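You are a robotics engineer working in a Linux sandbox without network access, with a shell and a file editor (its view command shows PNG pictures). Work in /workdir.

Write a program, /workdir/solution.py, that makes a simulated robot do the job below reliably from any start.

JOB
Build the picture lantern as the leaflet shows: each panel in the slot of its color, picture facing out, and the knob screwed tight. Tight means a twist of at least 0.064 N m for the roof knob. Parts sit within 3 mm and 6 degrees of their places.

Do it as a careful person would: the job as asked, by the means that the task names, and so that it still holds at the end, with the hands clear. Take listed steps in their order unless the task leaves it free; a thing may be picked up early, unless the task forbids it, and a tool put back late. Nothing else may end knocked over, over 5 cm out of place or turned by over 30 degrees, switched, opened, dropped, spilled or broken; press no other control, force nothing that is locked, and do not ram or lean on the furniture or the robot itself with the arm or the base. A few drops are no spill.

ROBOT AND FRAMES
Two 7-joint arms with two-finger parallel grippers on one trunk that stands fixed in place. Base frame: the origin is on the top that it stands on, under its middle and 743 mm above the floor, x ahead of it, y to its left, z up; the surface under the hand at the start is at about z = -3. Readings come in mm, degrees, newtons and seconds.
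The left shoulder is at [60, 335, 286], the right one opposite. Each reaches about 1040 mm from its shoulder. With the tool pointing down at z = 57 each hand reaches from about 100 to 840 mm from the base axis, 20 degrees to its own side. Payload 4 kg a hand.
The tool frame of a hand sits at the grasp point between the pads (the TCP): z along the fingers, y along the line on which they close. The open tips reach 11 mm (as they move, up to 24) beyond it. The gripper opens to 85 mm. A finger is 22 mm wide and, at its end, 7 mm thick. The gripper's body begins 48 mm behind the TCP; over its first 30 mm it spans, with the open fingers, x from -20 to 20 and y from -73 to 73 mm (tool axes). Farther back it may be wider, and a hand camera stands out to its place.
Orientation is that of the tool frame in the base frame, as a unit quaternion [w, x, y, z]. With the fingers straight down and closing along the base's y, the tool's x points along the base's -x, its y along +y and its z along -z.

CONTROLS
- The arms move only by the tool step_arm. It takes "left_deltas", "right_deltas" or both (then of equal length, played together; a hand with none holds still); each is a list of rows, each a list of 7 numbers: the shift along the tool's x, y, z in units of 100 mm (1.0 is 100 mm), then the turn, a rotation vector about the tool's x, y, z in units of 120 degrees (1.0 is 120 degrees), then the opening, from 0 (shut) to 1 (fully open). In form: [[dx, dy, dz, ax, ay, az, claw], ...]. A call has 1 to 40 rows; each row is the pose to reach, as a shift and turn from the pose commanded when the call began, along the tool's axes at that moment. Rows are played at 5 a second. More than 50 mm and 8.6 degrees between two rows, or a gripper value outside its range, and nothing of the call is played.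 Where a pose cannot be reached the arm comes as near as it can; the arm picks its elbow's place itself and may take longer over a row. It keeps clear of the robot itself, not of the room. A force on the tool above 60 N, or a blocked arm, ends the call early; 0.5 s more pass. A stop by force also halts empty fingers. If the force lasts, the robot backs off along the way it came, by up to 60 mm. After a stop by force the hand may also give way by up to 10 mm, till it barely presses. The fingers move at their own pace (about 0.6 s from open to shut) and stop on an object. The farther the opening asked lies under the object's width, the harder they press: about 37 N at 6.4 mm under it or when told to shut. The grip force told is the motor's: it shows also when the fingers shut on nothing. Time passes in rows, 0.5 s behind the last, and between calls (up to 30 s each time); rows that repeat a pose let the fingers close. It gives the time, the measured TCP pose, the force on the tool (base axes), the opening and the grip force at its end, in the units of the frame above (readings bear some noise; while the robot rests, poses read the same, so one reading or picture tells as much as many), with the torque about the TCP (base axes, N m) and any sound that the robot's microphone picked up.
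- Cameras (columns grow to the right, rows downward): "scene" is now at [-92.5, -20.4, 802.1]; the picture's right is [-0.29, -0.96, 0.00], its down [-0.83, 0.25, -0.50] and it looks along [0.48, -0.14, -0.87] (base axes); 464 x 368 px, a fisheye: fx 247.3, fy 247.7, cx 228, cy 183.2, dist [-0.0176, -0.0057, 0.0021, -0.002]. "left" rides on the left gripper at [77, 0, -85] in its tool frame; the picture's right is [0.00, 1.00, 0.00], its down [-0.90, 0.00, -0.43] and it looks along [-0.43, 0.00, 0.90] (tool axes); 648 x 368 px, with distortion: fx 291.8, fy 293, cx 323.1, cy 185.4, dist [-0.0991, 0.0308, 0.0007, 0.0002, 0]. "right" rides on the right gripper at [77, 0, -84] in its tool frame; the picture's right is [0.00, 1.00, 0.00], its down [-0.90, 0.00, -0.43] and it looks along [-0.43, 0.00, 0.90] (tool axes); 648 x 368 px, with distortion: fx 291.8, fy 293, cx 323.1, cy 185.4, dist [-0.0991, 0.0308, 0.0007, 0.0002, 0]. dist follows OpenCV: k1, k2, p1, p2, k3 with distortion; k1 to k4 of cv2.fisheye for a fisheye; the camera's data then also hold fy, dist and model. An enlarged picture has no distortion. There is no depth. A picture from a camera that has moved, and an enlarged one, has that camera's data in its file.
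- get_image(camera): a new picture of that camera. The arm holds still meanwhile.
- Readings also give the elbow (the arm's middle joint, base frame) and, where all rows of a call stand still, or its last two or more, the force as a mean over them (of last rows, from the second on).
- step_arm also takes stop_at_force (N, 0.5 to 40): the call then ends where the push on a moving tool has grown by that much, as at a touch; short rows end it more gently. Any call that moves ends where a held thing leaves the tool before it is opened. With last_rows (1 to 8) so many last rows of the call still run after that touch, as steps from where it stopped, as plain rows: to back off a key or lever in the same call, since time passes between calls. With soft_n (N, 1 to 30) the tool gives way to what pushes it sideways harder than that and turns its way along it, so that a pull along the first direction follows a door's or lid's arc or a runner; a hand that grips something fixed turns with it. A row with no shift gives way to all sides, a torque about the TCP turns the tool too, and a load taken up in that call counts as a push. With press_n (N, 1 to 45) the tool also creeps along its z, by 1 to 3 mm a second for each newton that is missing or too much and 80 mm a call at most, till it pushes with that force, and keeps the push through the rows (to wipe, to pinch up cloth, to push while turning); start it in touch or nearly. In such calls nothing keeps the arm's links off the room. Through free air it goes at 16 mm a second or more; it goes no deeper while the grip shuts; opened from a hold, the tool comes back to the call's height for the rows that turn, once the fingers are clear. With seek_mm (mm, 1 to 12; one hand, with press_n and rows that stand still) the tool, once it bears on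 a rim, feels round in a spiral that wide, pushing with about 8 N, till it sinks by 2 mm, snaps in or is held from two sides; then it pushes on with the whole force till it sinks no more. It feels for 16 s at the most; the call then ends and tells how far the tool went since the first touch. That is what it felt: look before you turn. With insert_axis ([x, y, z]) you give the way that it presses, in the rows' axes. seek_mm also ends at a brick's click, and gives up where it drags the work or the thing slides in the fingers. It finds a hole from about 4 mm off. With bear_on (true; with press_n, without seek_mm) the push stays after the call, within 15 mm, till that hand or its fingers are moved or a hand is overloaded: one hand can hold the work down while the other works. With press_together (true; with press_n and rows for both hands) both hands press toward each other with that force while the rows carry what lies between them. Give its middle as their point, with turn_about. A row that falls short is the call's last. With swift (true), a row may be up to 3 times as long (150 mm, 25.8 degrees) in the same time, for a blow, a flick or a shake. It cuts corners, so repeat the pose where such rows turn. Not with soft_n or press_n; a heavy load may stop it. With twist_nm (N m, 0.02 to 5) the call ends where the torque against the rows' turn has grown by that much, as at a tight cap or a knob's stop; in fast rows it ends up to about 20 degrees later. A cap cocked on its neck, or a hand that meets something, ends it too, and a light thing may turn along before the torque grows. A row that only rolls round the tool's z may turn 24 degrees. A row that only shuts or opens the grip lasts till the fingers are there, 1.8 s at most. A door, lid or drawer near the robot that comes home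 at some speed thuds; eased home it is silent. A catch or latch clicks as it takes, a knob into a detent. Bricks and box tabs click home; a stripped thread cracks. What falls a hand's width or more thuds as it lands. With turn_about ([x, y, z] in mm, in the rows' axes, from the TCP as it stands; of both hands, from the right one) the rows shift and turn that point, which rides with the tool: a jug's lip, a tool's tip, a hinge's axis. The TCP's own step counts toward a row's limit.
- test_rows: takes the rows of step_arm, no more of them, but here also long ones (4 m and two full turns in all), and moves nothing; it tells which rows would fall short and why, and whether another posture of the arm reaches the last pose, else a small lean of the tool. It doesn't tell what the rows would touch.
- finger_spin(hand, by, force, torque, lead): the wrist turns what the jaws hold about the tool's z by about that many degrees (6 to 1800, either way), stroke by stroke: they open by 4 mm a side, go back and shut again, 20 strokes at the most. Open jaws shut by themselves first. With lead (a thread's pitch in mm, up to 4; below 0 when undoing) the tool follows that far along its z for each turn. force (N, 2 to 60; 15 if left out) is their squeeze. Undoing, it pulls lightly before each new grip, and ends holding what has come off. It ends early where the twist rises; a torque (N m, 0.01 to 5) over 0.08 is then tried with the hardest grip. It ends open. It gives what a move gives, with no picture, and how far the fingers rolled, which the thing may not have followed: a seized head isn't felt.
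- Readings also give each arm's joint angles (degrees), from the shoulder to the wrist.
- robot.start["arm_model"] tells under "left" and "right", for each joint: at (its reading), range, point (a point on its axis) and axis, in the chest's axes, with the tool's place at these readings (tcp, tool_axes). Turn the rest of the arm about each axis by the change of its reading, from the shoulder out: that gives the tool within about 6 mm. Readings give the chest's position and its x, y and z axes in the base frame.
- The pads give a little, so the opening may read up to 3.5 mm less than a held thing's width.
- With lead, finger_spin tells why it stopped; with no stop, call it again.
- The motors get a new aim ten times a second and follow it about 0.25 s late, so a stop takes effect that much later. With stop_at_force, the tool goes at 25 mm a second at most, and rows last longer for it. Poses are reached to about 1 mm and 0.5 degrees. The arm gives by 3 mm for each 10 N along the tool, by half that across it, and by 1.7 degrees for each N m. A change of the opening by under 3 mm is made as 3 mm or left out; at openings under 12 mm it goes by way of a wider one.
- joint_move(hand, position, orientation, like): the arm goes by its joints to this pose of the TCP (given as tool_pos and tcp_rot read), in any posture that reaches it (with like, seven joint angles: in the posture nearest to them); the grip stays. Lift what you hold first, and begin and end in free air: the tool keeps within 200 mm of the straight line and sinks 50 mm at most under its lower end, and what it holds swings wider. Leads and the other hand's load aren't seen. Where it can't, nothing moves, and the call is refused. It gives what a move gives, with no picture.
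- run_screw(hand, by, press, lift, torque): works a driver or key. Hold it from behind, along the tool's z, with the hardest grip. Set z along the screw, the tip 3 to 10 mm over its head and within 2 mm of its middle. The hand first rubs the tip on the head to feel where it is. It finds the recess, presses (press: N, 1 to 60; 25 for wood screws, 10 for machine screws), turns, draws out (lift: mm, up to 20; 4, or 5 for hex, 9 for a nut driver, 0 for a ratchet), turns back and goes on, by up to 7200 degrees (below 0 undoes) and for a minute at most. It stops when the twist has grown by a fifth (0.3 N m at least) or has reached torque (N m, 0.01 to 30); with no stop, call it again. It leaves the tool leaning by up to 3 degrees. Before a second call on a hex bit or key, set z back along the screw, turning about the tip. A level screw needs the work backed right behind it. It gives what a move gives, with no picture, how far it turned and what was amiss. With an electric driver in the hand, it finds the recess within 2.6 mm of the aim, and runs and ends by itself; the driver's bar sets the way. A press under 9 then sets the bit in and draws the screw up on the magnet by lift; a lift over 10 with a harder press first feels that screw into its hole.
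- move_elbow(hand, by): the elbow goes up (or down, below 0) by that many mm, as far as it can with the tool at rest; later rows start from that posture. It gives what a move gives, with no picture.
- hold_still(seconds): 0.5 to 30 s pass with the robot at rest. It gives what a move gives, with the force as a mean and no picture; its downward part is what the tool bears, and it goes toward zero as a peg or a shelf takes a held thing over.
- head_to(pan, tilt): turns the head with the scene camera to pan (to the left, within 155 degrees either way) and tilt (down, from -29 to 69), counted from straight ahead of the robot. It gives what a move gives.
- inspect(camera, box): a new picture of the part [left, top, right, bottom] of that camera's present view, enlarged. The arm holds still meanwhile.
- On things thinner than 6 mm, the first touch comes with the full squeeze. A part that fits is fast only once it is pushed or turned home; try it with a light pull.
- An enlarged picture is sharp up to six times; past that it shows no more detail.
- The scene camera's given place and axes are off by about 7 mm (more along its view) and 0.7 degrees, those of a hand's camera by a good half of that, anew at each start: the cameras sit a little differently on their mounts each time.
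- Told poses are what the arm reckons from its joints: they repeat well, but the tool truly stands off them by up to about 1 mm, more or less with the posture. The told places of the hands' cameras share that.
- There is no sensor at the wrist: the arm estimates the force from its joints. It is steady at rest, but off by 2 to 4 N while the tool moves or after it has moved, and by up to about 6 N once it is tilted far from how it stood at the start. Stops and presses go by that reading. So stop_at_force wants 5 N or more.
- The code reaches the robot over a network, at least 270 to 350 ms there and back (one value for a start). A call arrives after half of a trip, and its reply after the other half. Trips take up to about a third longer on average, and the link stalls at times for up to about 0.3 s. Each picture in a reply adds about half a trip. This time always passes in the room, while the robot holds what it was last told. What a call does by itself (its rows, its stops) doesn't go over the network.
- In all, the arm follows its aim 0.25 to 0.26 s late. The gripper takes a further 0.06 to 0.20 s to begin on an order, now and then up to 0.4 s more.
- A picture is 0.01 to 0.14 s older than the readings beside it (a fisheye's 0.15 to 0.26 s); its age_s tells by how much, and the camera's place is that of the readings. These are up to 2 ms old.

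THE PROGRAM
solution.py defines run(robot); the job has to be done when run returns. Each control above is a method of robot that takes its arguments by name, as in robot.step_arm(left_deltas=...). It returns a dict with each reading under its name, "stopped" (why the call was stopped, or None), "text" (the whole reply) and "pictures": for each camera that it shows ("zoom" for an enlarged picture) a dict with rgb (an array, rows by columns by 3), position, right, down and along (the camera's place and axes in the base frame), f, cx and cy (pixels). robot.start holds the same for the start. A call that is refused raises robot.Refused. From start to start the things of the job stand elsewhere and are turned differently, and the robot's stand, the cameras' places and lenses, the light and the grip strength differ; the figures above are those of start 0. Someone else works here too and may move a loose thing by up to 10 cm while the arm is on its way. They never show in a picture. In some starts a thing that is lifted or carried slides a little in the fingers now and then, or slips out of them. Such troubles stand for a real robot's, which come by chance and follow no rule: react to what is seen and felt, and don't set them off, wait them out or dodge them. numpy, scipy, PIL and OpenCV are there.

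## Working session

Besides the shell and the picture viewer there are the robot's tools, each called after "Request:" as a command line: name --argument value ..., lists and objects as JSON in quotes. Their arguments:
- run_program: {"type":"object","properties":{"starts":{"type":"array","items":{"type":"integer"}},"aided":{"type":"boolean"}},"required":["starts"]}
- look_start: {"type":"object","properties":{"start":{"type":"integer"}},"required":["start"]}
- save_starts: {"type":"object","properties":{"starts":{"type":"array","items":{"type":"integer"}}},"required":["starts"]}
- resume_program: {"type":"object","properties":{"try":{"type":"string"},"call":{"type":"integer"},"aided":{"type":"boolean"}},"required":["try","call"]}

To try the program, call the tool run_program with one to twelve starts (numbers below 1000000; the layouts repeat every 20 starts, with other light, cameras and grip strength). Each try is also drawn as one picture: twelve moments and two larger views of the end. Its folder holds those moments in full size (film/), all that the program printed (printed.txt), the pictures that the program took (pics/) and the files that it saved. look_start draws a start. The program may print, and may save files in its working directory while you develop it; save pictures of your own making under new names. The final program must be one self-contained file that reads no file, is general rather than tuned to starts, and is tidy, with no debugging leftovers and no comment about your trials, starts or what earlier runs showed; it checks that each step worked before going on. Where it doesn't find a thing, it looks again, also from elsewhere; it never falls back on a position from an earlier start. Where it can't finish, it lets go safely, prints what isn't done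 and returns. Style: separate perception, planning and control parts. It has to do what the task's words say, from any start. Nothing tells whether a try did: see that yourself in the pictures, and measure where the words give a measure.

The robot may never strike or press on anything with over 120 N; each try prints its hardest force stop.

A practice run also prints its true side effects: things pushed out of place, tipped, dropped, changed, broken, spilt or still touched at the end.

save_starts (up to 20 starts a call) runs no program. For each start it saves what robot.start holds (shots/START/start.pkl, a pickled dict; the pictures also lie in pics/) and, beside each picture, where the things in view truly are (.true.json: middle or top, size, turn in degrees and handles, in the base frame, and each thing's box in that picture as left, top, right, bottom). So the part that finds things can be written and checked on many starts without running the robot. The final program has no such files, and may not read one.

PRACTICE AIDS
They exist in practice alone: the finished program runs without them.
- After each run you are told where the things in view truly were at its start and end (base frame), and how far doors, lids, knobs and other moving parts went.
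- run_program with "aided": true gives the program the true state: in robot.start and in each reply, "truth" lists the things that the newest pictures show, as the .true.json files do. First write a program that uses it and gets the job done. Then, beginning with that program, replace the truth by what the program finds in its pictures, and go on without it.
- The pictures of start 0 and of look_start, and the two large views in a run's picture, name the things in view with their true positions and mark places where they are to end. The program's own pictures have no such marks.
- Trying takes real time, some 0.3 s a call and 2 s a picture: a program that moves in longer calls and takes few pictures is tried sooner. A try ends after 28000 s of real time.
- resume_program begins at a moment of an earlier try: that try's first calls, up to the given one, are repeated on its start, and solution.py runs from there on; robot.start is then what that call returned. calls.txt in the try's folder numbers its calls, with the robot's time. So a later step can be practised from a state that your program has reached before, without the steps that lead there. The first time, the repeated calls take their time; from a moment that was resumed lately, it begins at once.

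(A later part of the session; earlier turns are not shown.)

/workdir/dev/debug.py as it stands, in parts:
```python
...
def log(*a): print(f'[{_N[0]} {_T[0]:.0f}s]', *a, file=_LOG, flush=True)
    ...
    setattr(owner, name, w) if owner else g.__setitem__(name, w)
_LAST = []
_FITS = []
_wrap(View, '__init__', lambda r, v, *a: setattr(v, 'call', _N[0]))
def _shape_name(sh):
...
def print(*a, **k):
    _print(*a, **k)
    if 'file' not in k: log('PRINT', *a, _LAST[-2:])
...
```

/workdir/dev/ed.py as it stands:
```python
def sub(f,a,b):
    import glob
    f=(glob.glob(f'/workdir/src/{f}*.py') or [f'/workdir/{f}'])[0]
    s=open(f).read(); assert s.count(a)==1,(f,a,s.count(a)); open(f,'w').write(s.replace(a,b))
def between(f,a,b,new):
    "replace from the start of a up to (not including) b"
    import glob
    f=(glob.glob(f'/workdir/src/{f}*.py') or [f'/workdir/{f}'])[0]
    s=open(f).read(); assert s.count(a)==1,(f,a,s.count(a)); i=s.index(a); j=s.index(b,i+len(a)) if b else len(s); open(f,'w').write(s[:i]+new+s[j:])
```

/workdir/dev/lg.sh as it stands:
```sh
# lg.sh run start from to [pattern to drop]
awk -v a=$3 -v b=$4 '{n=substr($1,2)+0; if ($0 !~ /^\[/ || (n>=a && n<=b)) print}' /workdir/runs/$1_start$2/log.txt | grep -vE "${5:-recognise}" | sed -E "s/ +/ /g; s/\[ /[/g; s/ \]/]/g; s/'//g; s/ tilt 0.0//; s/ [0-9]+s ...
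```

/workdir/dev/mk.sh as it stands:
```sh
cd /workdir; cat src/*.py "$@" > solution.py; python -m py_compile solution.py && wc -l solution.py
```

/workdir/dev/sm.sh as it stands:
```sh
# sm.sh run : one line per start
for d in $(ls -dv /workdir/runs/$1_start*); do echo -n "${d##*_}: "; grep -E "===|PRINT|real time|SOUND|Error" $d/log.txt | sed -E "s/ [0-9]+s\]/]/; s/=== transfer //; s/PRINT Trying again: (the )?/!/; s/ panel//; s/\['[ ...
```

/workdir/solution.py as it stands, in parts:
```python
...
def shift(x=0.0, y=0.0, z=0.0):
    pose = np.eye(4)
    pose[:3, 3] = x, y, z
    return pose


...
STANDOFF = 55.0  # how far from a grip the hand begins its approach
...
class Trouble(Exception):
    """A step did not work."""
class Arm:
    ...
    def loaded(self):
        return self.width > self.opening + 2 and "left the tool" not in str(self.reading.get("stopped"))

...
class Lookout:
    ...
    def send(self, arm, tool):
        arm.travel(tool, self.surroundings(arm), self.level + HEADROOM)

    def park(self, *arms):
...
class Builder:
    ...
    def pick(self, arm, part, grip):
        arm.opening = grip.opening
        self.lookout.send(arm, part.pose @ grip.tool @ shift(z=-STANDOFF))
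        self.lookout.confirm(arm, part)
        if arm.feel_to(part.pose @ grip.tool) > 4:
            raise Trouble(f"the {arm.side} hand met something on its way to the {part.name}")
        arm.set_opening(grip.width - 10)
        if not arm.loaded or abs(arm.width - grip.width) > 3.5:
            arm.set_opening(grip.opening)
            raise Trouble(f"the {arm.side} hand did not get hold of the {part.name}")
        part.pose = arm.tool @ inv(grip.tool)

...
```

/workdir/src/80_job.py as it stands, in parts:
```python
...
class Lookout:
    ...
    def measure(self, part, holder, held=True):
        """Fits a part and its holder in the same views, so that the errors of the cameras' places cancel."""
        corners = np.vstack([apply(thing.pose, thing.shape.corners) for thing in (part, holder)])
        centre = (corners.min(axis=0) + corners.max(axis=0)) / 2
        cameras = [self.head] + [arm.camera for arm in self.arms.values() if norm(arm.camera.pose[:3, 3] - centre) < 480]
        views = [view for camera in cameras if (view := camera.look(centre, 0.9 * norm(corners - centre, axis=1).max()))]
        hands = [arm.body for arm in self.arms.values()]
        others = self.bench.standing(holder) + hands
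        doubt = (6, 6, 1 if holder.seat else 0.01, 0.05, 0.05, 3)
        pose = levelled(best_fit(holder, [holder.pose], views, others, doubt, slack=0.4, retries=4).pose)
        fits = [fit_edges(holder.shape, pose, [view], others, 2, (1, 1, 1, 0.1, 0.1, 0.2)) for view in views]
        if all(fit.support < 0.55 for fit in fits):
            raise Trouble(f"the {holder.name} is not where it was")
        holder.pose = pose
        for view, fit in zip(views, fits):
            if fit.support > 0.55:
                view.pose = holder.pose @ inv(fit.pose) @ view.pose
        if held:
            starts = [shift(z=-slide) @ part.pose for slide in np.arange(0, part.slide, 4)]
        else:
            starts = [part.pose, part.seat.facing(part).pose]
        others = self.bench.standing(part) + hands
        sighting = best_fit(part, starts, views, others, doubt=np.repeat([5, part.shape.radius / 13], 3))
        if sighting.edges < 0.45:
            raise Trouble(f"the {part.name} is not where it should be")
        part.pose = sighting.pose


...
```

Request:
run_program --starts '[2,7,8,12,14,15,16,17,18,19]' --aided true

```text
start 2: the program ran to its end; ended at 183 s after 87 calls; force stops 0; side effects: lantern light is still touched; picture: runs/021_start2/film.png
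truly, at the start (base frame, mm): tulip panel middle [406.0, -70.0, 47.0], turned -87.0 degrees; sun panel middle [389.0, 244.0, 47.0], turned -87.0 degrees; leaf panel middle [394.0, 139.0, 47.0], turned -87.0 degrees; snowflake panel middle [412.0, -175.0, 47.0], turned -87.0 degrees; battery tea light middle [238.0, 146.0, 26.0], turned -141.0 degrees; lantern roof middle [251.0, -90.0, 34.0], turned 17.0 degrees; roof knob middle [317.0, -238.0, 19.0], turned 171.0 degrees; folded yellow t-shirt middle [503.0, -402.0, 38.0], turned -86.0 degrees; folded yellow t-shirt middle [514.0, -409.0, 17.0], turned -88.0 degrees; shirts board middle [502.0, -405.0, 3.0], turned -87.0 degrees; lantern leaflet middle [618.0, 126.0, 132.0], turned -90.0 degrees; lantern board middle [332.0, 31.0, 9.0], turned -87.0 degrees; lantern base middle [282.0, 28.0, 16.0], turned -87.0 degrees; yellow t-shirt middle [437.0, 474.0, 33.0], its own corners (two of the hem, then the upper outer ends) [[447.0, 409.0, 1.0], [440.0, 457.0, 1.0], [534.0, 514.0, 0.0], [367.0, 416.0, 0.0]], the middle of its top edge [446.0, 553.0, 1.0], 19% lying open
truly, at the end (base frame, mm): tulip panel middle [406.0, -70.0, 47.0], turned -87.0 degrees; sun panel middle [389.0, 244.0, 47.0], turned -87.0 degrees; leaf panel middle [394.0, 139.0, 47.0], turned -87.0 degrees; snowflake panel middle [412.0, -175.0, 47.0], turned -87.0 degrees; battery tea light middle [282.0, 28.0, 66.0], turned -158.0 degrees; lantern roof middle [251.0, -90.0, 34.0], turned 17.0 degrees; roof knob middle [317.0, -238.0, 19.0], turned 171.0 degrees; lantern base middle [282.0, 28.0, 16.0], turned -87.0 degrees; lantern board middle [332.0, 31.0, 9.0], turned -87.0 degrees; lantern leaflet middle [618.0, 126.0, 132.0],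 turned -90.0 degrees; yellow t-shirt middle [437.0, 474.0, 33.0], its own corners (two of the hem, then the upper outer ends) [[447.0, 409.0, 1.0], [440.0, 457.0, 1.0], [534.0, 514.0, 0.0], [367.0, 416.0, 0.0]], the middle of its top edge [446.0, 553.0, 1.0], 19% lying open
CRASH

start 7: the program ran to its end; ended at 199 s after 95 calls; force stops 0; side effects: lantern light is still touched; picture: runs/021_start7/film.png
truly, at the start (base frame, mm): tulip panel middle [295.0, -87.0, 39.0], turned -85.0 degrees; sun panel middle [266.0, 227.0, 39.0], turned -85.0 degrees; leaf panel middle [275.0, 122.0, 39.0], turned -85.0 degrees; snowflake panel middle [304.0, -191.0, 39.0], turned -85.0 degrees; battery tea light middle [146.0, 237.0, 18.0], turned 53.0 degrees; lantern roof middle [104.0, -126.0, 25.0], turned 121.0 degrees; roof knob middle [186.0, -279.0, 3.0], turned 4.0 degrees; lantern leaflet middle [487.0, 41.0, 124.0], turned -90.0 degrees; folded yellow t-shirt middle [404.0, -415.0, 30.0], turned -83.0 degrees; folded yellow t-shirt middle [415.0, -421.0, 9.0], turned -86.0 degrees; shirts board middle [403.0, -418.0, -5.0], turned -85.0 degrees; yellow t-shirt middle [305.0, 459.0, 25.0], its own corners (two of the hem, then the upper outer ends) [[318.0, 394.0, -7.0], [309.0, 442.0, -7.0], [402.0, 501.0, -8.0], [238.0, 398.0, -8.0]], the middle of its top edge [311.0, 538.0, -7.0], 19% lying open; lantern board middle [217.0, 12.0, 1.0], turned -85.0 degrees
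truly, at the end (base frame, mm): tulip panel middle [295.0, -87.0, 39.0], turned -85.0 degrees; sun panel middle [266.0, 227.0, 39.0], turned -85.0 degrees; leaf panel middle [275.0, 122.0, 39.0], turned -85.0 degrees; snowflake panel middle [304.0, -191.0, 39.0], turned -85.0 degrees; battery tea light middle [167.0, 8.0, 58.0], turned 135.0 degrees; lantern roof middle [104.0, -126.0, 25.0], turned 121.0 degrees; roof knob middle [186.0, -279.0, 3.0], turned 4.0 degrees; lantern base middle [168.0, 7.0, 8.0], turned -85.0 degrees; lantern board middle [217.0, 12.0, 1.0], turned -85.0 degrees; lantern leaflet middle [487.0, 41.0, 124.0], turned -90.0 degrees; yellow t-shirt middle [305.0, 459.0, 25.0], its own corners (two of the hem, then the upper outer ends) [[318.0, 394.0, -7.0], [309.0, 442.0, -7.0], [402.0, 501.0, -8.0], [238.0, 398.0, -8.0]], the middle of its top edge [311.0, 538.0, -7.0], 19% lying open
CRASH

start 8: the program ran to its end; ended at 175 s after 84 calls; force stops 0; side effects: lantern light is still touched; picture: runs/021_start8/film.png
truly, at the start (base frame, mm): tulip panel middle [319.0, -59.0, 47.0], turned -88.0 degrees; sun panel middle [307.0, 256.0, 47.0], turned -88.0 degrees; leaf panel middle [311.0, 151.0, 47.0], turned -88.0 degrees; snowflake panel middle [322.0, -164.0, 47.0], turned -88.0 degrees; battery tea light middle [226.0, 210.0, 26.0], turned 142.0 degrees; lantern roof middle [151.0, -111.0, 34.0], turned 104.0 degrees; lantern leaflet middle [506.0, 22.0, 132.0], turned -89.0 degrees; yellow t-shirt middle [359.0, 485.0, 33.0], its own corners (two of the hem, then the upper outer ends) [[368.0, 420.0, 1.0], [362.0, 468.0, 1.0], [458.0, 522.0, 0.0], [288.0, 428.0, 0.0]], the middle of its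 top edge [369.0, 564.0, 1.0], 19% lying open; folded yellow t-shirt middle [409.0, -393.0, 38.0], turned -87.0 degrees; lantern board middle [247.0, 43.0, 9.0], turned -88.0 degrees; folded yellow t-shirt middle [420.0, -400.0, 17.0], turned -89.0 degrees; shirts board middle [408.0, -396.0, 3.0], turned -88.0 degrees; lantern base middle [197.0, 41.0, 16.0], turned -88.0 degrees
truly, at the end (base frame, mm): tulip panel middle [319.0, -59.0, 47.0], turned -88.0 degrees; sun panel middle [307.0, 256.0, 47.0], turned -88.0 degrees; leaf panel middle [311.0, 151.0, 47.0], turned -88.0 degrees; snowflake panel middle [322.0, -164.0, 47.0], turned -88.0 degrees; battery tea light middle [196.0, 41.0, 66.0], turned 148.0 degrees; lantern roof middle [151.0, -111.0, 34.0], turned 104.0 degrees; lantern base middle [197.0, 41.0, 16.0], turned -88.0 degrees; lantern board middle [247.0, 43.0, 9.0], turned -88.0 degrees; lantern leaflet middle [506.0, 22.0, 132.0], turned -89.0 degrees; yellow t-shirt middle [359.0, 485.0, 33.0], its own corners (two of the hem, then the upper outer ends) [[368.0, 420.0, 1.0], [362.0, 468.0, 1.0], [458.0, 522.0, 0.0], [288.0, 428.0, 0.0]], the middle of its top edge [369.0, 564.0, 1.0], 19% lying open
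CRASH

start 12: the program ran to its end; ended at 175 s after 85 calls; force stops 0; side effects: lantern light is still touched; picture: runs/021_start12/film.png
truly, at the start (base frame, mm): tulip panel middle [331.0, -117.0, 44.0], turned -88.0 degrees; sun panel middle [320.0, 198.0, 44.0], turned -88.0 degrees; leaf panel middle [324.0, 93.0, 44.0], turned -88.0 degrees; snowflake panel middle [335.0, -222.0, 44.0], turned -88.0 degrees; battery tea light middle [217.0, 219.0, 22.0], turned 159.0 degrees; lantern roof middle [146.0, -135.0, 30.0], turned -2.0 degrees; roof knob middle [238.0, -248.0, 16.0], turned -88.0 degrees; lantern leaflet middle [533.0, 22.0, 129.0], turned -93.0 degrees; folded yellow t-shirt middle [421.0, -451.0, 35.0], turned -87.0 degrees; folded yellow t-shirt middle [432.0, -458.0, 14.0], turned -89.0 degrees; shirts board middle [420.0, -454.0, 0.0], turned -88.0 degrees; lantern board middle [259.0, -15.0, 6.0], turned -88.0 degrees; yellow t-shirt middle [373.0, 427.0, 29.0], its own corners (two of the hem, then the upper outer ends) [[382.0, 362.0, -3.0], [375.0, 410.0, -3.0], [471.0, 464.0, -3.0], [302.0, 370.0, -3.0]], the middle of its top edge [383.0, 506.0, -2.0], 19% lying open; lantern base middle [209.0, -16.0, 13.0], turned -88.0 degrees
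truly, at the end (base frame, mm): tulip panel middle [331.0, -117.0, 44.0], turned -88.0 degrees; sun panel middle [320.0, 198.0, 44.0], turned -88.0 degrees; leaf panel middle [324.0, 93.0, 44.0], turned -88.0 degrees; snowflake panel middle [335.0, -222.0, 44.0], turned -88.0 degrees; battery tea light middle [211.0, -17.0, 61.0], turned 123.0 degrees; lantern roof middle [146.0, -135.0, 30.0], turned -2.0 degrees; roof knob middle [238.0, -248.0, 16.0], turned -88.0 degrees; lantern base middle [209.0, -16.0, 13.0], turned -88.0 degrees; lantern board middle [259.0, -15.0, 6.0], turned -88.0 degrees; lantern leaflet middle [533.0, 22.0, 129.0], turned -93.0 degrees; yellow t-shirt middle [373.0, 427.0, 29.0], its own corners (two of the hem, then the upper outer ends) [[382.0, 362.0, -3.0], [375.0, 410.0, -3.0], [471.0, 464.0, -3.0], [302.0, 370.0, -3.0]], the middle of its top edge [383.0, 506.0, -2.0], 19% lying open
CRASH

start 14: the program ran to its end; ended at 163 s after 84 calls; force stops 0; side effects: lantern light is still touched; picture: runs/021_start14/film.png
truly, at the start (base frame, mm): tulip panel middle [385.0, -115.0, 47.0], turned -86.0 degrees; sun panel middle [361.0, 199.0, 47.0], turned -86.0 degrees; leaf panel middle [369.0, 94.0, 47.0], turned -86.0 degrees; snowflake panel middle [393.0, -220.0, 47.0], turned -86.0 degrees; battery tea light middle [230.0, 184.0, 25.0], turned 104.0 degrees; lantern roof middle [289.0, -186.0, 33.0], turned -72.0 degrees; lantern leaflet middle [567.0, 92.0, 131.0], turned -79.0 degrees; yellow t-shirt middle [404.0, 430.0, 32.0], its own corners (two of the hem, then the upper outer ends) [[416.0, 365.0, 0.0], [407.0, 413.0, 0.0], [501.0, 471.0, 0.0], [336.0, 371.0, 0.0]], the middle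 of its top edge [411.0, 509.0, 0.0], 19% lying open; folded yellow t-shirt middle [489.0, -445.0, 38.0], turned -84.0 degrees; folded yellow t-shirt middle [500.0, -451.0, 17.0], turned -87.0 degrees; shirts board middle [488.0, -448.0, 3.0], turned -86.0 degrees; lantern board middle [309.0, -16.0, 9.0], turned -86.0 degrees; lantern base middle [260.0, -19.0, 16.0], turned -86.0 degrees
truly, at the end (base frame, mm): tulip panel middle [385.0, -115.0, 47.0], turned -86.0 degrees; sun panel middle [361.0, 199.0, 47.0], turned -86.0 degrees; leaf panel middle [369.0, 94.0, 47.0], turned -86.0 degrees; snowflake panel middle [393.0, -220.0, 47.0], turned -86.0 degrees; battery tea light middle [260.0, -19.0, 65.0], turned 86.0 degrees; lantern roof middle [289.0, -186.0, 33.0], turned -72.0 degrees; roof knob middle [162.0, -147.0, 11.0], turned 170.0 degrees; lantern base middle [260.0, -19.0, 16.0], turned -86.0 degrees; lantern board middle [309.0, -16.0, 9.0], turned -86.0 degrees; lantern leaflet middle [567.0, 92.0, 131.0], turned -79.0 degrees; yellow t-shirt middle [404.0, 430.0, 32.0], its own corners (two of the hem, then the upper outer ends) [[416.0, 365.0, 0.0], [407.0, 413.0, 0.0], [501.0, 471.0, 0.0], [336.0, 371.0, 0.0]], the middle of its top edge [411.0, 509.0, 0.0], 19% lying open
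CRASH

start 15: the program ran to its end; ended at 169 s after 85 calls; force stops 0; side effects: lantern light is still touched; picture: runs/021_start15/film.png
truly, at the start (base frame, mm): tulip panel middle [390.0, -114.0, 45.0], turned -87.0 degrees; sun panel middle [372.0, 201.0, 45.0], turned -87.0 degrees; leaf panel middle [378.0, 96.0, 45.0], turned -87.0 degrees; snowflake panel middle [396.0, -219.0, 45.0], turned -87.0 degrees; battery tea light middle [208.0, 148.0, 24.0], turned -37.0 degrees; lantern roof middle [299.0, -147.0, 32.0], turned -102.0 degrees; roof knob middle [256.0, -276.0, 17.0], turned -91.0 degrees; lantern leaflet middle [598.0, -82.0, 130.0], turned -85.0 degrees; folded yellow t-shirt middle [487.0, -446.0, 36.0], turned -85.0 degrees; lantern board middle [316.0, -13.0, 7.0], turned -87.0 degrees; folded yellow t-shirt middle [498.0, -453.0, 15.0], turned -88.0 degrees; lantern base middle [266.0, -16.0, 14.0], turned -87.0 degrees; shirts board middle [486.0, -449.0, 1.0], turned -87.0 degrees; yellow t-shirt middle [419.0, 431.0, 30.0], its own corners (two of the hem, then the upper outer ends) [[430.0, 366.0, -2.0], [422.0, 414.0, -2.0], [517.0, 470.0, -2.0], [350.0, 373.0, -2.0]], the middle of its top edge [428.0, 510.0, -1.0], 19% lying open
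truly, at the end (base frame, mm): tulip panel middle [390.0, -114.0, 45.0], turned -87.0 degrees; sun panel middle [372.0, 201.0, 45.0], turned -87.0 degrees; leaf panel middle [378.0, 96.0, 45.0], turned -87.0 degrees; snowflake panel middle [396.0, -219.0, 45.0], turned -87.0 degrees; battery tea light middle [266.0, -17.0, 64.0], turned -62.0 degrees; lantern roof middle [299.0, -147.0, 32.0], turned -102.0 degrees; lantern base middle [266.0, -16.0, 14.0], turned -87.0 degrees; lantern board middle [316.0, -13.0, 7.0], turned -87.0 degrees; lantern leaflet middle [598.0, -82.0, 130.0], turned -85.0 degrees; yellow t-shirt middle [419.0, 431.0, 30.0], its own corners (two of the hem, then the upper outer ends) [[430.0, 366.0, -2.0], [422.0, 414.0, -2.0], [517.0, 470.0, -2.0], [350.0, 373.0, -2.0]], the middle of its top edge [428.0, 510.0, -1.0], 19% lying open
CRASH

start 16: the program ran to its end; ended at 237 s after 113 calls; force stops 0; side effects: lantern light is still touched; picture: runs/021_start16/film.png
truly, at the start (base frame, mm): tulip panel middle [343.0, -197.0, 40.0], turned -96.0 degrees; sun panel middle [375.0, 116.0, 40.0], turned -96.0 degrees; leaf panel middle [364.0, 12.0, 40.0], turned -96.0 degrees; snowflake panel middle [332.0, -301.0, 40.0], turned -96.0 degrees; battery tea light middle [256.0, 138.0, 19.0], turned -82.0 degrees; lantern roof middle [128.0, -215.0, 24.0], turned -109.0 degrees; roof knob middle [242.0, -172.0, 12.0], turned -69.0 degrees; lantern leaflet middle [588.0, 15.0, 125.0], turned -94.0 degrees; folded yellow t-shirt middle [386.0, -540.0, 31.0], turned -95.0 degrees; folded yellow t-shirt middle [396.0, -549.0, 10.0], turned -97.0 degrees; yellow t-shirt middle [459.0, 336.0, 26.0], its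 own corners (two of the hem, then the upper outer ends) [[459.0, 270.0, -6.0], [459.0, 319.0, -6.0], [561.0, 359.0, -7.0], [381.0, 290.0, -7.0]], the middle of its top edge [480.0, 413.0, -6.0], 19% lying open; shirts board middle [384.0, -543.0, -4.0], turned -96.0 degrees; lantern board middle [286.0, -85.0, 2.0], turned -96.0 degrees; lantern base middle [236.0, -80.0, 9.0], turned -96.0 degrees
truly, at the end (base frame, mm): tulip panel middle [343.0, -197.0, 40.0], turned -96.0 degrees; sun panel middle [375.0, 116.0, 40.0], turned -96.0 degrees; leaf panel middle [364.0, 12.0, 40.0], turned -96.0 degrees; snowflake panel middle [332.0, -301.0, 40.0], turned -96.0 degrees; battery tea light middle [237.0, -80.0, 59.0], turned -132.0 degrees; lantern roof middle [128.0, -215.0, 24.0], turned -109.0 degrees; roof knob middle [242.0, -172.0, 12.0], turned -69.0 degrees; lantern base middle [236.0, -81.0, 9.0], turned -96.0 degrees; lantern board middle [286.0, -85.0, 2.0], turned -96.0 degrees; lantern leaflet middle [588.0, 15.0, 125.0], turned -94.0 degrees; yellow t-shirt middle [459.0, 336.0, 26.0], its own corners (two of the hem, then the upper outer ends) [[459.0, 270.0, -6.0], [459.0, 319.0, -6.0], [561.0, 359.0, -7.0], [381.0, 290.0, -7.0]], the middle of its top edge [480.0, 413.0, -6.0], 19% lying open
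Trying again: the tea light slipped out of the fingers.
CRASH

start 17: the program ran to its end; ended at 174 s after 85 calls; force stops 0; side effects: lantern light is still touched; picture: runs/021_start17/film.png
truly, at the start (base frame, mm): tulip panel middle [388.0, -123.0, 42.0], turned -86.0 degrees; sun panel middle [367.0, 191.0, 42.0], turned -86.0 degrees; leaf panel middle [374.0, 86.0, 42.0], turned -86.0 degrees; snowflake panel middle [396.0, -228.0, 42.0], turned -86.0 degrees; battery tea light middle [306.0, 263.0, 16.0], turned 136.0 degrees; lantern roof middle [246.0, -143.0, 28.0], turned 0.0 degrees; roof knob middle [146.0, -231.0, 6.0], turned 89.0 degrees; lantern leaflet middle [568.0, 85.0, 126.0], turned -89.0 degrees; lantern board middle [313.0, -23.0, 4.0], turned -86.0 degrees; lantern base middle [264.0, -26.0, 11.0], turned -86.0 degrees; folded yellow t-shirt middle [489.0, -454.0, 33.0], turned -85.0 degrees; folded yellow t-shirt middle [501.0, -461.0, 12.0], turned -87.0 degrees; shirts board middle [488.0, -457.0, -2.0], turned -86.0 degrees; yellow t-shirt middle [412.0, 422.0, 27.0], its own corners (two of the hem, then the upper outer ends) [[423.0, 357.0, -5.0], [415.0, 405.0, -5.0], [509.0, 462.0, -5.0], [343.0, 363.0, -5.0]], the middle of its top edge [420.0, 501.0, -5.0], 19% lying open
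truly, at the end (base frame, mm): tulip panel middle [388.0, -123.0, 42.0], turned -86.0 degrees; sun panel middle [367.0, 191.0, 42.0], turned -86.0 degrees; leaf panel middle [374.0, 86.0, 42.0], turned -86.0 degrees; snowflake panel middle [396.0, -228.0, 42.0], turned -86.0 degrees; battery tea light middle [263.0, -27.0, 60.0], turned 104.0 degrees; lantern roof middle [246.0, -143.0, 28.0], turned 0.0 degrees; roof knob middle [146.0, -231.0, 6.0], turned 89.0 degrees; lantern base middle [264.0, -26.0, 11.0], turned -86.0 degrees; lantern board middle [313.0, -23.0, 4.0], turned -86.0 degrees; lantern leaflet middle [568.0, 85.0, 126.0], turned -89.0 degrees; yellow t-shirt middle [412.0, 422.0, 27.0], its own corners (two of the hem, then the upper outer ends) [[423.0, 357.0, -5.0], [415.0, 405.0, -5.0], [509.0, 462.0, -5.0], [343.0, 363.0, -5.0]], the middle of its top edge [420.0, 501.0, -5.0], 19% lying open
CRASH

start 18: the program ran to its end; ended at 168 s after 84 calls; force stops 0; side effects: lantern light is still touched; picture: runs/021_start18/film.png
truly, at the start (base frame, mm): tulip panel middle [378.0, -1.0, 45.0], turned -87.0 degrees; sun panel middle [362.0, 313.0, 45.0], turned -87.0 degrees; leaf panel middle [367.0, 209.0, 45.0], turned -87.0 degrees; snowflake panel middle [384.0, -106.0, 45.0], turned -87.0 degrees; battery tea light middle [209.0, 298.0, 24.0], turned -29.0 degrees; lantern roof middle [251.0, -81.0, 32.0], turned -2.0 degrees; roof knob middle [113.0, 38.0, 9.0], turned 161.0 degrees; yellow t-shirt middle [411.0, 543.0, 31.0], its own corners (two of the hem, then the upper outer ends) [[421.0, 478.0, -1.0], [414.0, 526.0, -1.0], [509.0, 582.0, -2.0], [341.0, 486.0, -1.0]], the middle of its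 top edge [420.0, 622.0, -1.0], 19% lying open; lantern leaflet middle [578.0, 72.0, 130.0], turned -90.0 degrees; lantern board middle [305.0, 100.0, 7.0], turned -87.0 degrees; lantern base middle [255.0, 98.0, 14.0], turned -87.0 degrees
truly, at the end (base frame, mm): tulip panel middle [378.0, -1.0, 45.0], turned -87.0 degrees; sun panel middle [362.0, 313.0, 45.0], turned -87.0 degrees; leaf panel middle [367.0, 209.0, 45.0], turned -87.0 degrees; snowflake panel middle [384.0, -106.0, 45.0], turned -87.0 degrees; battery tea light middle [255.0, 97.0, 65.0], turned -41.0 degrees; lantern roof middle [251.0, -81.0, 32.0], turned -2.0 degrees; roof knob middle [113.0, 38.0, 9.0], turned 161.0 degrees; lantern base middle [255.0, 98.0, 14.0], turned -87.0 degrees; lantern board middle [305.0, 100.0, 7.0], turned -87.0 degrees; lantern leaflet middle [578.0, 72.0, 130.0], turned -90.0 degrees; yellow t-shirt middle [411.0, 543.0, 31.0], its own corners (two of the hem, then the upper outer ends) [[421.0, 478.0, -1.0], [414.0, 526.0, -1.0], [509.0, 582.0, -2.0], [341.0, 486.0, -1.0]], the middle of its top edge [420.0, 622.0, -1.0], 19% lying open
CRASH

start 19: the program ran to its end; ended at 231 s after 107 calls; force stops 0; side effects: lantern light is still touched; picture: runs/021_start19/film.png
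truly, at the start (base frame, mm): tulip panel middle [402.0, 31.0, 41.0], turned -83.0 degrees; sun panel middle [364.0, 344.0, 41.0], turned -83.0 degrees; leaf panel middle [377.0, 239.0, 41.0], turned -83.0 degrees; snowflake panel middle [415.0, -73.0, 41.0], turned -83.0 degrees; battery tea light middle [167.0, 275.0, 16.0], turned 73.0 degrees; lantern roof middle [210.0, -12.0, 27.0], turned 8.0 degrees; roof knob middle [255.0, -103.0, 13.0], turned 62.0 degrees; lantern base middle [272.0, 121.0, 10.0], turned -83.0 degrees; lantern board middle [322.0, 127.0, 3.0], turned -83.0 degrees; lantern leaflet middle [580.0, 151.0, 126.0], turned -86.0 degrees; yellow t-shirt middle [397.0, 576.0, 27.0], its own corners (two of the hem, then the upper outer ends) [[411.0, 512.0, -5.0], [401.0, 560.0, -5.0], [492.0, 622.0, -6.0], [331.0, 514.0, -6.0]], the middle of its top edge [400.0, 656.0, -5.0], 19% lying open; folded yellow t-shirt middle [520.0, -294.0, 32.0], turned -82.0 degrees; folded yellow t-shirt middle [532.0, -300.0, 11.0], turned -84.0 degrees; shirts board middle [520.0, -297.0, -3.0], turned -83.0 degrees
truly, at the end (base frame, mm): tulip panel middle [402.0, 31.0, 41.0], turned -83.0 degrees; sun panel middle [364.0, 344.0, 41.0], turned -83.0 degrees; leaf panel middle [377.0, 239.0, 41.0], turned -83.0 degrees; snowflake panel middle [415.0, -73.0, 41.0], turned -83.0 degrees; battery tea light middle [272.0, 121.0, 59.0], turned 170.0 degrees; lantern roof middle [210.0, -12.0, 27.0], turned 8.0 degrees; lantern base middle [272.0, 121.0, 10.0], turned -83.0 degrees; lantern board middle [322.0, 127.0, 3.0], turned -83.0 degrees; lantern leaflet middle [580.0, 151.0, 126.0], turned -86.0 degrees; yellow t-shirt middle [397.0, 576.0, 27.0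], its own corners (two of the hem, then the upper outer ends) [[411.0, 512.0, -5.0], [401.0, 560.0, -5.0], [492.0, 622.0, -6.0], [331.0, 514.0, -6.0]], the middle of its top edge [400.0, 656.0, -5.0], 19% lying open
CRASH
```

```bash
cd /workdir; tail -5 runs/021_start2/log.txt | cut -c1-200; sed -i 's/views, others, doubt, slack=0.4/views, others, doubt=doubt, slack=0.4/' src/80_job.py; sh dev/mk.sh dev/debug.py; grep -hE "MOVED|NO VIEW" runs/021*/log.txt; grep -h follow_base runs/021*/log.txt | cut -c1-150 | sed -E 's/.*tilt 0.0 //' | tr '\n' ';'
```

```text
    if after: after(r, *a, **k)
              ~~~~~^^^^^^^^^^^^
TypeError: _fit() takes 5 positional arguments but 6 were given

[87 181s] real time 316 cpu 47
1670 solution.py
[82 184s] MOVED? tea light 0.38/0.00 | vs truth [ -4.2 -70.1  15.8] tilt 11
0.96/0.98 | vs truth [ 0.6 -0.5  0.3] tilt 0;0.95/1.00 | vs truth [-0.4 -0.6 -0.1] tilt 0;0.94/1.00 | vs truth [-0.  -0.6  1. ] tilt 0;0.94/0.96 | vs truth [-0.5 -1.4  1.2] tilt 0;0.94/0.96 | vs truth [-0.6 -0.8  1.2] tilt 0;0.95/1.00 | vs truth [-0.6  0.3 -0.8] tilt 0;0.94/1.00 | vs truth [-0.2 -0.6  1.2] tilt 0;0.94/1.00 | vs truth [-0.3  0.2 -0.1] tilt 0;0.94/1.00 | vs truth [-0.  -0.5  0.6] tilt 0;0.95/0.99 | vs truth [-1.  -0.3  0.7] tilt 0;0.94/1.00 | vs truth [-2.2  1.   0.3] tilt 0;
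```

Request:
run_program --starts '[7]' --aided true

```text
start 7: the program ran to its end; ended at 1069 s after 486 calls; force stops 0; side effects: none; picture: runs/022_start7/film.png
truly, at the start (base frame, mm): tulip panel middle [295.0, -87.0, 39.0], turned -85.0 degrees; sun panel middle [266.0, 227.0, 39.0], turned -85.0 degrees; leaf panel middle [275.0, 122.0, 39.0], turned -85.0 degrees; snowflake panel middle [304.0, -191.0, 39.0], turned -85.0 degrees; battery tea light middle [146.0, 237.0, 18.0], turned 53.0 degrees; lantern roof middle [104.0, -126.0, 25.0], turned 121.0 degrees; roof knob middle [186.0, -279.0, 3.0], turned 4.0 degrees; lantern leaflet middle [487.0, 41.0, 124.0], turned -90.0 degrees; folded yellow t-shirt middle [404.0, -415.0, 30.0], turned -83.0 degrees; folded yellow t-shirt middle [415.0, -421.0, 9.0], turned -86.0 degrees; shirts board middle [403.0, -418.0, -5.0], turned -85.0 degrees; yellow t-shirt middle [305.0, 459.0, 25.0], its own corners (two of the hem, then the upper outer ends) [[318.0, 394.0, -7.0], [309.0, 442.0, -7.0], [402.0, 501.0, -8.0], [238.0, 398.0, -8.0]], the middle of its top edge [311.0, 538.0, -7.0], 19% lying open; lantern board middle [217.0, 12.0, 1.0], turned -85.0 degrees
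truly, at the end (base frame, mm): tulip panel middle [131.0, 4.0, 43.0], turned -85.0 degrees; sun panel middle [171.0, -30.0, 43.0], turned 5.0 degrees; leaf panel middle [204.0, 10.0, 43.0], turned 95.0 degrees; snowflake panel middle [165.0, 43.0, 43.0], turned -175.0 degrees; battery tea light middle [168.0, 8.0, 31.0], turned 169.0 degrees; lantern roof middle [168.0, 7.0, 101.0], turned 95.0 degrees; roof knob middle [168.0, 7.0, 132.0], turned 1.0 degrees; folded yellow t-shirt middle [404.0, -415.0, 30.0], turned -83.0 degrees; yellow t-shirt middle [305.0, 459.0, 25.0], its own corners (two of the hem, then the upper outer ends) [[318.0, 394.0, -7.0], [309.0, 442.0, -7.0], [402.0, 501.0, -8.0], [238.0, 398.0, -8.0]], the middle of its top edge [311.0, 538.0, -7.0], 19% lying open; folded yellow t-shirt middle [415.0, -421.0, 9.0], turned -86.0 degrees; shirts board middle [403.0, -418.0, -5.0], turned -85.0 degrees
Trying again: the right hand has no clear way.
Lowering the tea light where it is: the tea light slipped out of the fingers.
```

```bash
cd /workdir; sh dev/sm.sh 022; sh dev/lg.sh 022 7 69 125 "recognise|travel.*(464|465)|follow_base"; grep -A22 "transfer yellow" runs/022_start7/log.txt | grep -E "plan|travel|measure|guide" | sed -E "s/ +/ /g" | cut -c1-170
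```

```text
start7: [70]tea light [77]!right hand has no clear way.  [78]PRINT Lowering the tea light where it is: the tea light  [88]tea light [134]orange [176]blue [214]yellow [252]green [296]roof [340]knob [486]real time 1509 cpu 159 

[70] locate knob [183.5 -276. -4.2] yaw 107.6 tilt 7.4
[70] === transfer tea light
[74] travel right [263. 240. 189.] lean 16 [70 53 21 48 -30 91 -53]
[76] travel right [62. 164. 189.] lean 16 [86 27 -17 99 29 51 102]
[77] examine tea light [147.1 237.3 -0.5] yaw 3.1 tilt 0.2 0.77/0.91 | vs truth [1.1 0.2 -0.] tilt 0
[77] plan right final True c1.7 w 36 58 pitch 0 leans 0 0 to base [167. 6.7 12.6] yaw 80.1
[77] PRINT Trying again: the right hand has no clear way. [0.86/0.99, 0.77/0.91]
[77] plan right final False c7.0 w 85.2 85.2 pitch 16 leans 17 16 to base [189. 209.4 1.6] yaw 114.2
[78] PRINT Lowering the tea light where it is: the tea light slipped out of the fingers. [0.86/0.99, 0.77/0.91]
[88] === transfer tea light
[92] travel right [262. 240. 193.] lean 16 [71 52 21 49 -30 90 -53]
[94] travel right [61. 163. 193.] lean 16 [85 27 -19 98 29 52 103]
[95] examine tea light [146.7 237.2 -0.8] yaw 7.6 tilt 0.1 0.75/0.94 | vs truth [0.7 0.3 -0.3] tilt 0
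[95] plan right final True c2.2 w 36 58 pitch 0 leans 0 0 to base [167.1 6.7 12.6] yaw 125.1
[96] travel right [147. 237. 85.] lean 0 [69 50 -23 75 21 59 -137]
[97] confirm [146.6 237. -0.5] yaw 7.7 tilt 0.5 0.80/0.92 | vs truth [0.6 -0.2 0.] tilt 0
[99] opening 26 35.6 [146.2 237.2 30.] [-0.2, -1.0, 0.3]
[100] guide 1 short [-0.19 -0.74 0.01 -0. -0. 0.] F [0.6 0.4 -0.1] w 35.6
[101] travel right [167. 7. 70.] lean 0 [36 42 -54 121 51 44 -47]
[103] travel left [248. 182. 227.] lean 27 [11 1 6 129 -28 63 -54]
[106] measure tea light [-1.1 -0.11 26.75 2.97 -2.78 0.] [0.73/0.99, 0.70/0.79] base [167.5 7.1 -0.4] yaw 5.2 
[107] guide 2 short [0.41 -0.38 -0.01 0.05 0.05 -0.13] F [-0.7 0. 0.4] w 35.6
[110] measure tea light [0.43 0.94 8.41 -0.09 0.33 0.] [0.74/0.99, 0.77/0.76] base [167.4 7.2 -0.4] yaw 5.2 
[111] guide 2 short [-0.4 -0.25 0.2 -0.13 -0.11 0.] F [-0.1 0.2 0.6] w 35.6
[114] measure tea light [0.19 -0.14 7.77 0.41 -0.38 0.] [0.74/0.99, 0.77/0.74] base [167.4 7.2 -0.4] yaw 5.2 
[115] guide 22 short [0.22 0.19 1.49 0.15 -0.13 -0.1] F [-1. -2. 4.9] w 35.6
[118] measure tea light [-0.74 -0.23 0.63 -2.85 2.57 0.] [0.77/0.98, 0.84/0.73] base [167.4 7.3 -0.4] yaw 5.1 
[119] opening 47 46.4 [168.4 8.3 43.9] [-0.8, -0.5, -0.4]
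[123] measure tea light [-0.23 0.62 -0.14 -0.36 0.01 0.] [0.83/0.86, 0.92/0.94] base [167.6 7.2 -0.4] yaw 5.1 
[216 416s] travel left [348. 338. 215.] lean 17 [ 4 12 21 114 -16 68 -32]
[218 421s] travel left [348. 141. 215.] lean 17 [33 22 -7 99 8 75 15]
[219 421s] plan right final True c1.2 w 4 26 pitch 0 leans 3 0 to base [170.1 -29.6 3.6] yaw -85.1 tilt 0.0
[220 427s] travel left [407. 464. 306.] lean 0 [-5 9 20 97 -4 74 25]
[221 434s] travel right [261. 227. 125.] lean 3 [68 47 -6 70 9 62 18]
[226 442s] guide 1 short [-0.21 -0.15 0.54 -0.16 0.01 -0. ] F [-0.4 0.2 -0.4] w 4.0
[227 446s] travel right [171. -40. 126.] lean 0 [ 44 20 -31 126 17 38 97]
[228 450s] travel left [203. 161. 258.] lean 27 [ 12 -14 0 134 -30 63 -77]
[231 450s] measure yellow panel [10.89 -1.77 52.04 0.17 -0.4 -0.81] ['0.66/0.91', '0.92/0.76'] base [167.1 7. -0.5] yaw 5.0 tilt 0.0 
[232 455s] guide 2 short [ 0.31 0.24 -0.36 0.2 0.18 0.11] F [-0.4 0.3 0.2] w 4.0
[235 455s] measure yellow panel [-0.53 0.2 17. 0.07 0.41 0.48] ['0.68/0.90', '0.87/0.62'] base [167.4 6.9 -0.5] yaw 5.1 tilt 0.0 
[236 465s] guide 22 short [-0.42 0.55 1.39 -0.18 -0.04 0.02] F [ 0. -0.7 3.5] w 4.0
[239 465s] measure yellow panel [ 0.18 -0.28 0.27 -0.04 -0.2 -0.33] ['0.71/0.91', '0.87/0.62'] base [168. 7.1 -0.5] yaw 5.3 tilt 0.0 
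[244 471s] measure yellow panel [-0.14 -0.12 0.24 0.03 1.52 -0.4 ] ['0.65/0.91', '0.93/0.79'] base [167.9 7. -0.5] yaw 5.2 tilt 0.0 
```

```bash
cd /workdir/dev; cat > e6.py <<'E'
from ed import *
sub('70','''        return self.width > self.opening + 2 and "left the tool" not in str(self.reading.get("stopped"))''','''        squeezing = self.reading[f"{self.side}_grip_force"] > 5 and self.width > self.opening + 2
        return squeezing and "left the tool" not in str(self.reading.get("stopped"))''')
sub('80','''        arm.opening = grip.opening
        self.lookout.send(arm, part.pose @ grip.tool @ shift(z=-STANDOFF))
''','''        arm.opening, standoff = grip.opening, part.pose @ grip.tool @ shift(z=-STANDOFF)
        try:
            self.lookout.send(arm, standoff)
        except Trouble:
            self.lookout.park(arm)
            self.lookout.send(arm, standoff)
''')
sub('dev/debug.py',"_LAST = []\n","_LAST = []\n_wrap(Trouble, '__init__', lambda r, s, *a: log('   trouble:', *a))\n")
E
python e6.py; cd ..; sh dev/mk.sh dev/debug.py; python -c "
import solution
try: raise solution.Trouble('x')
except solution.Trouble as t: print(t)"; cat log.txt; rm log.txt
```

```text
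1676 solution.py
x
[0 0s]    trouble: x
```

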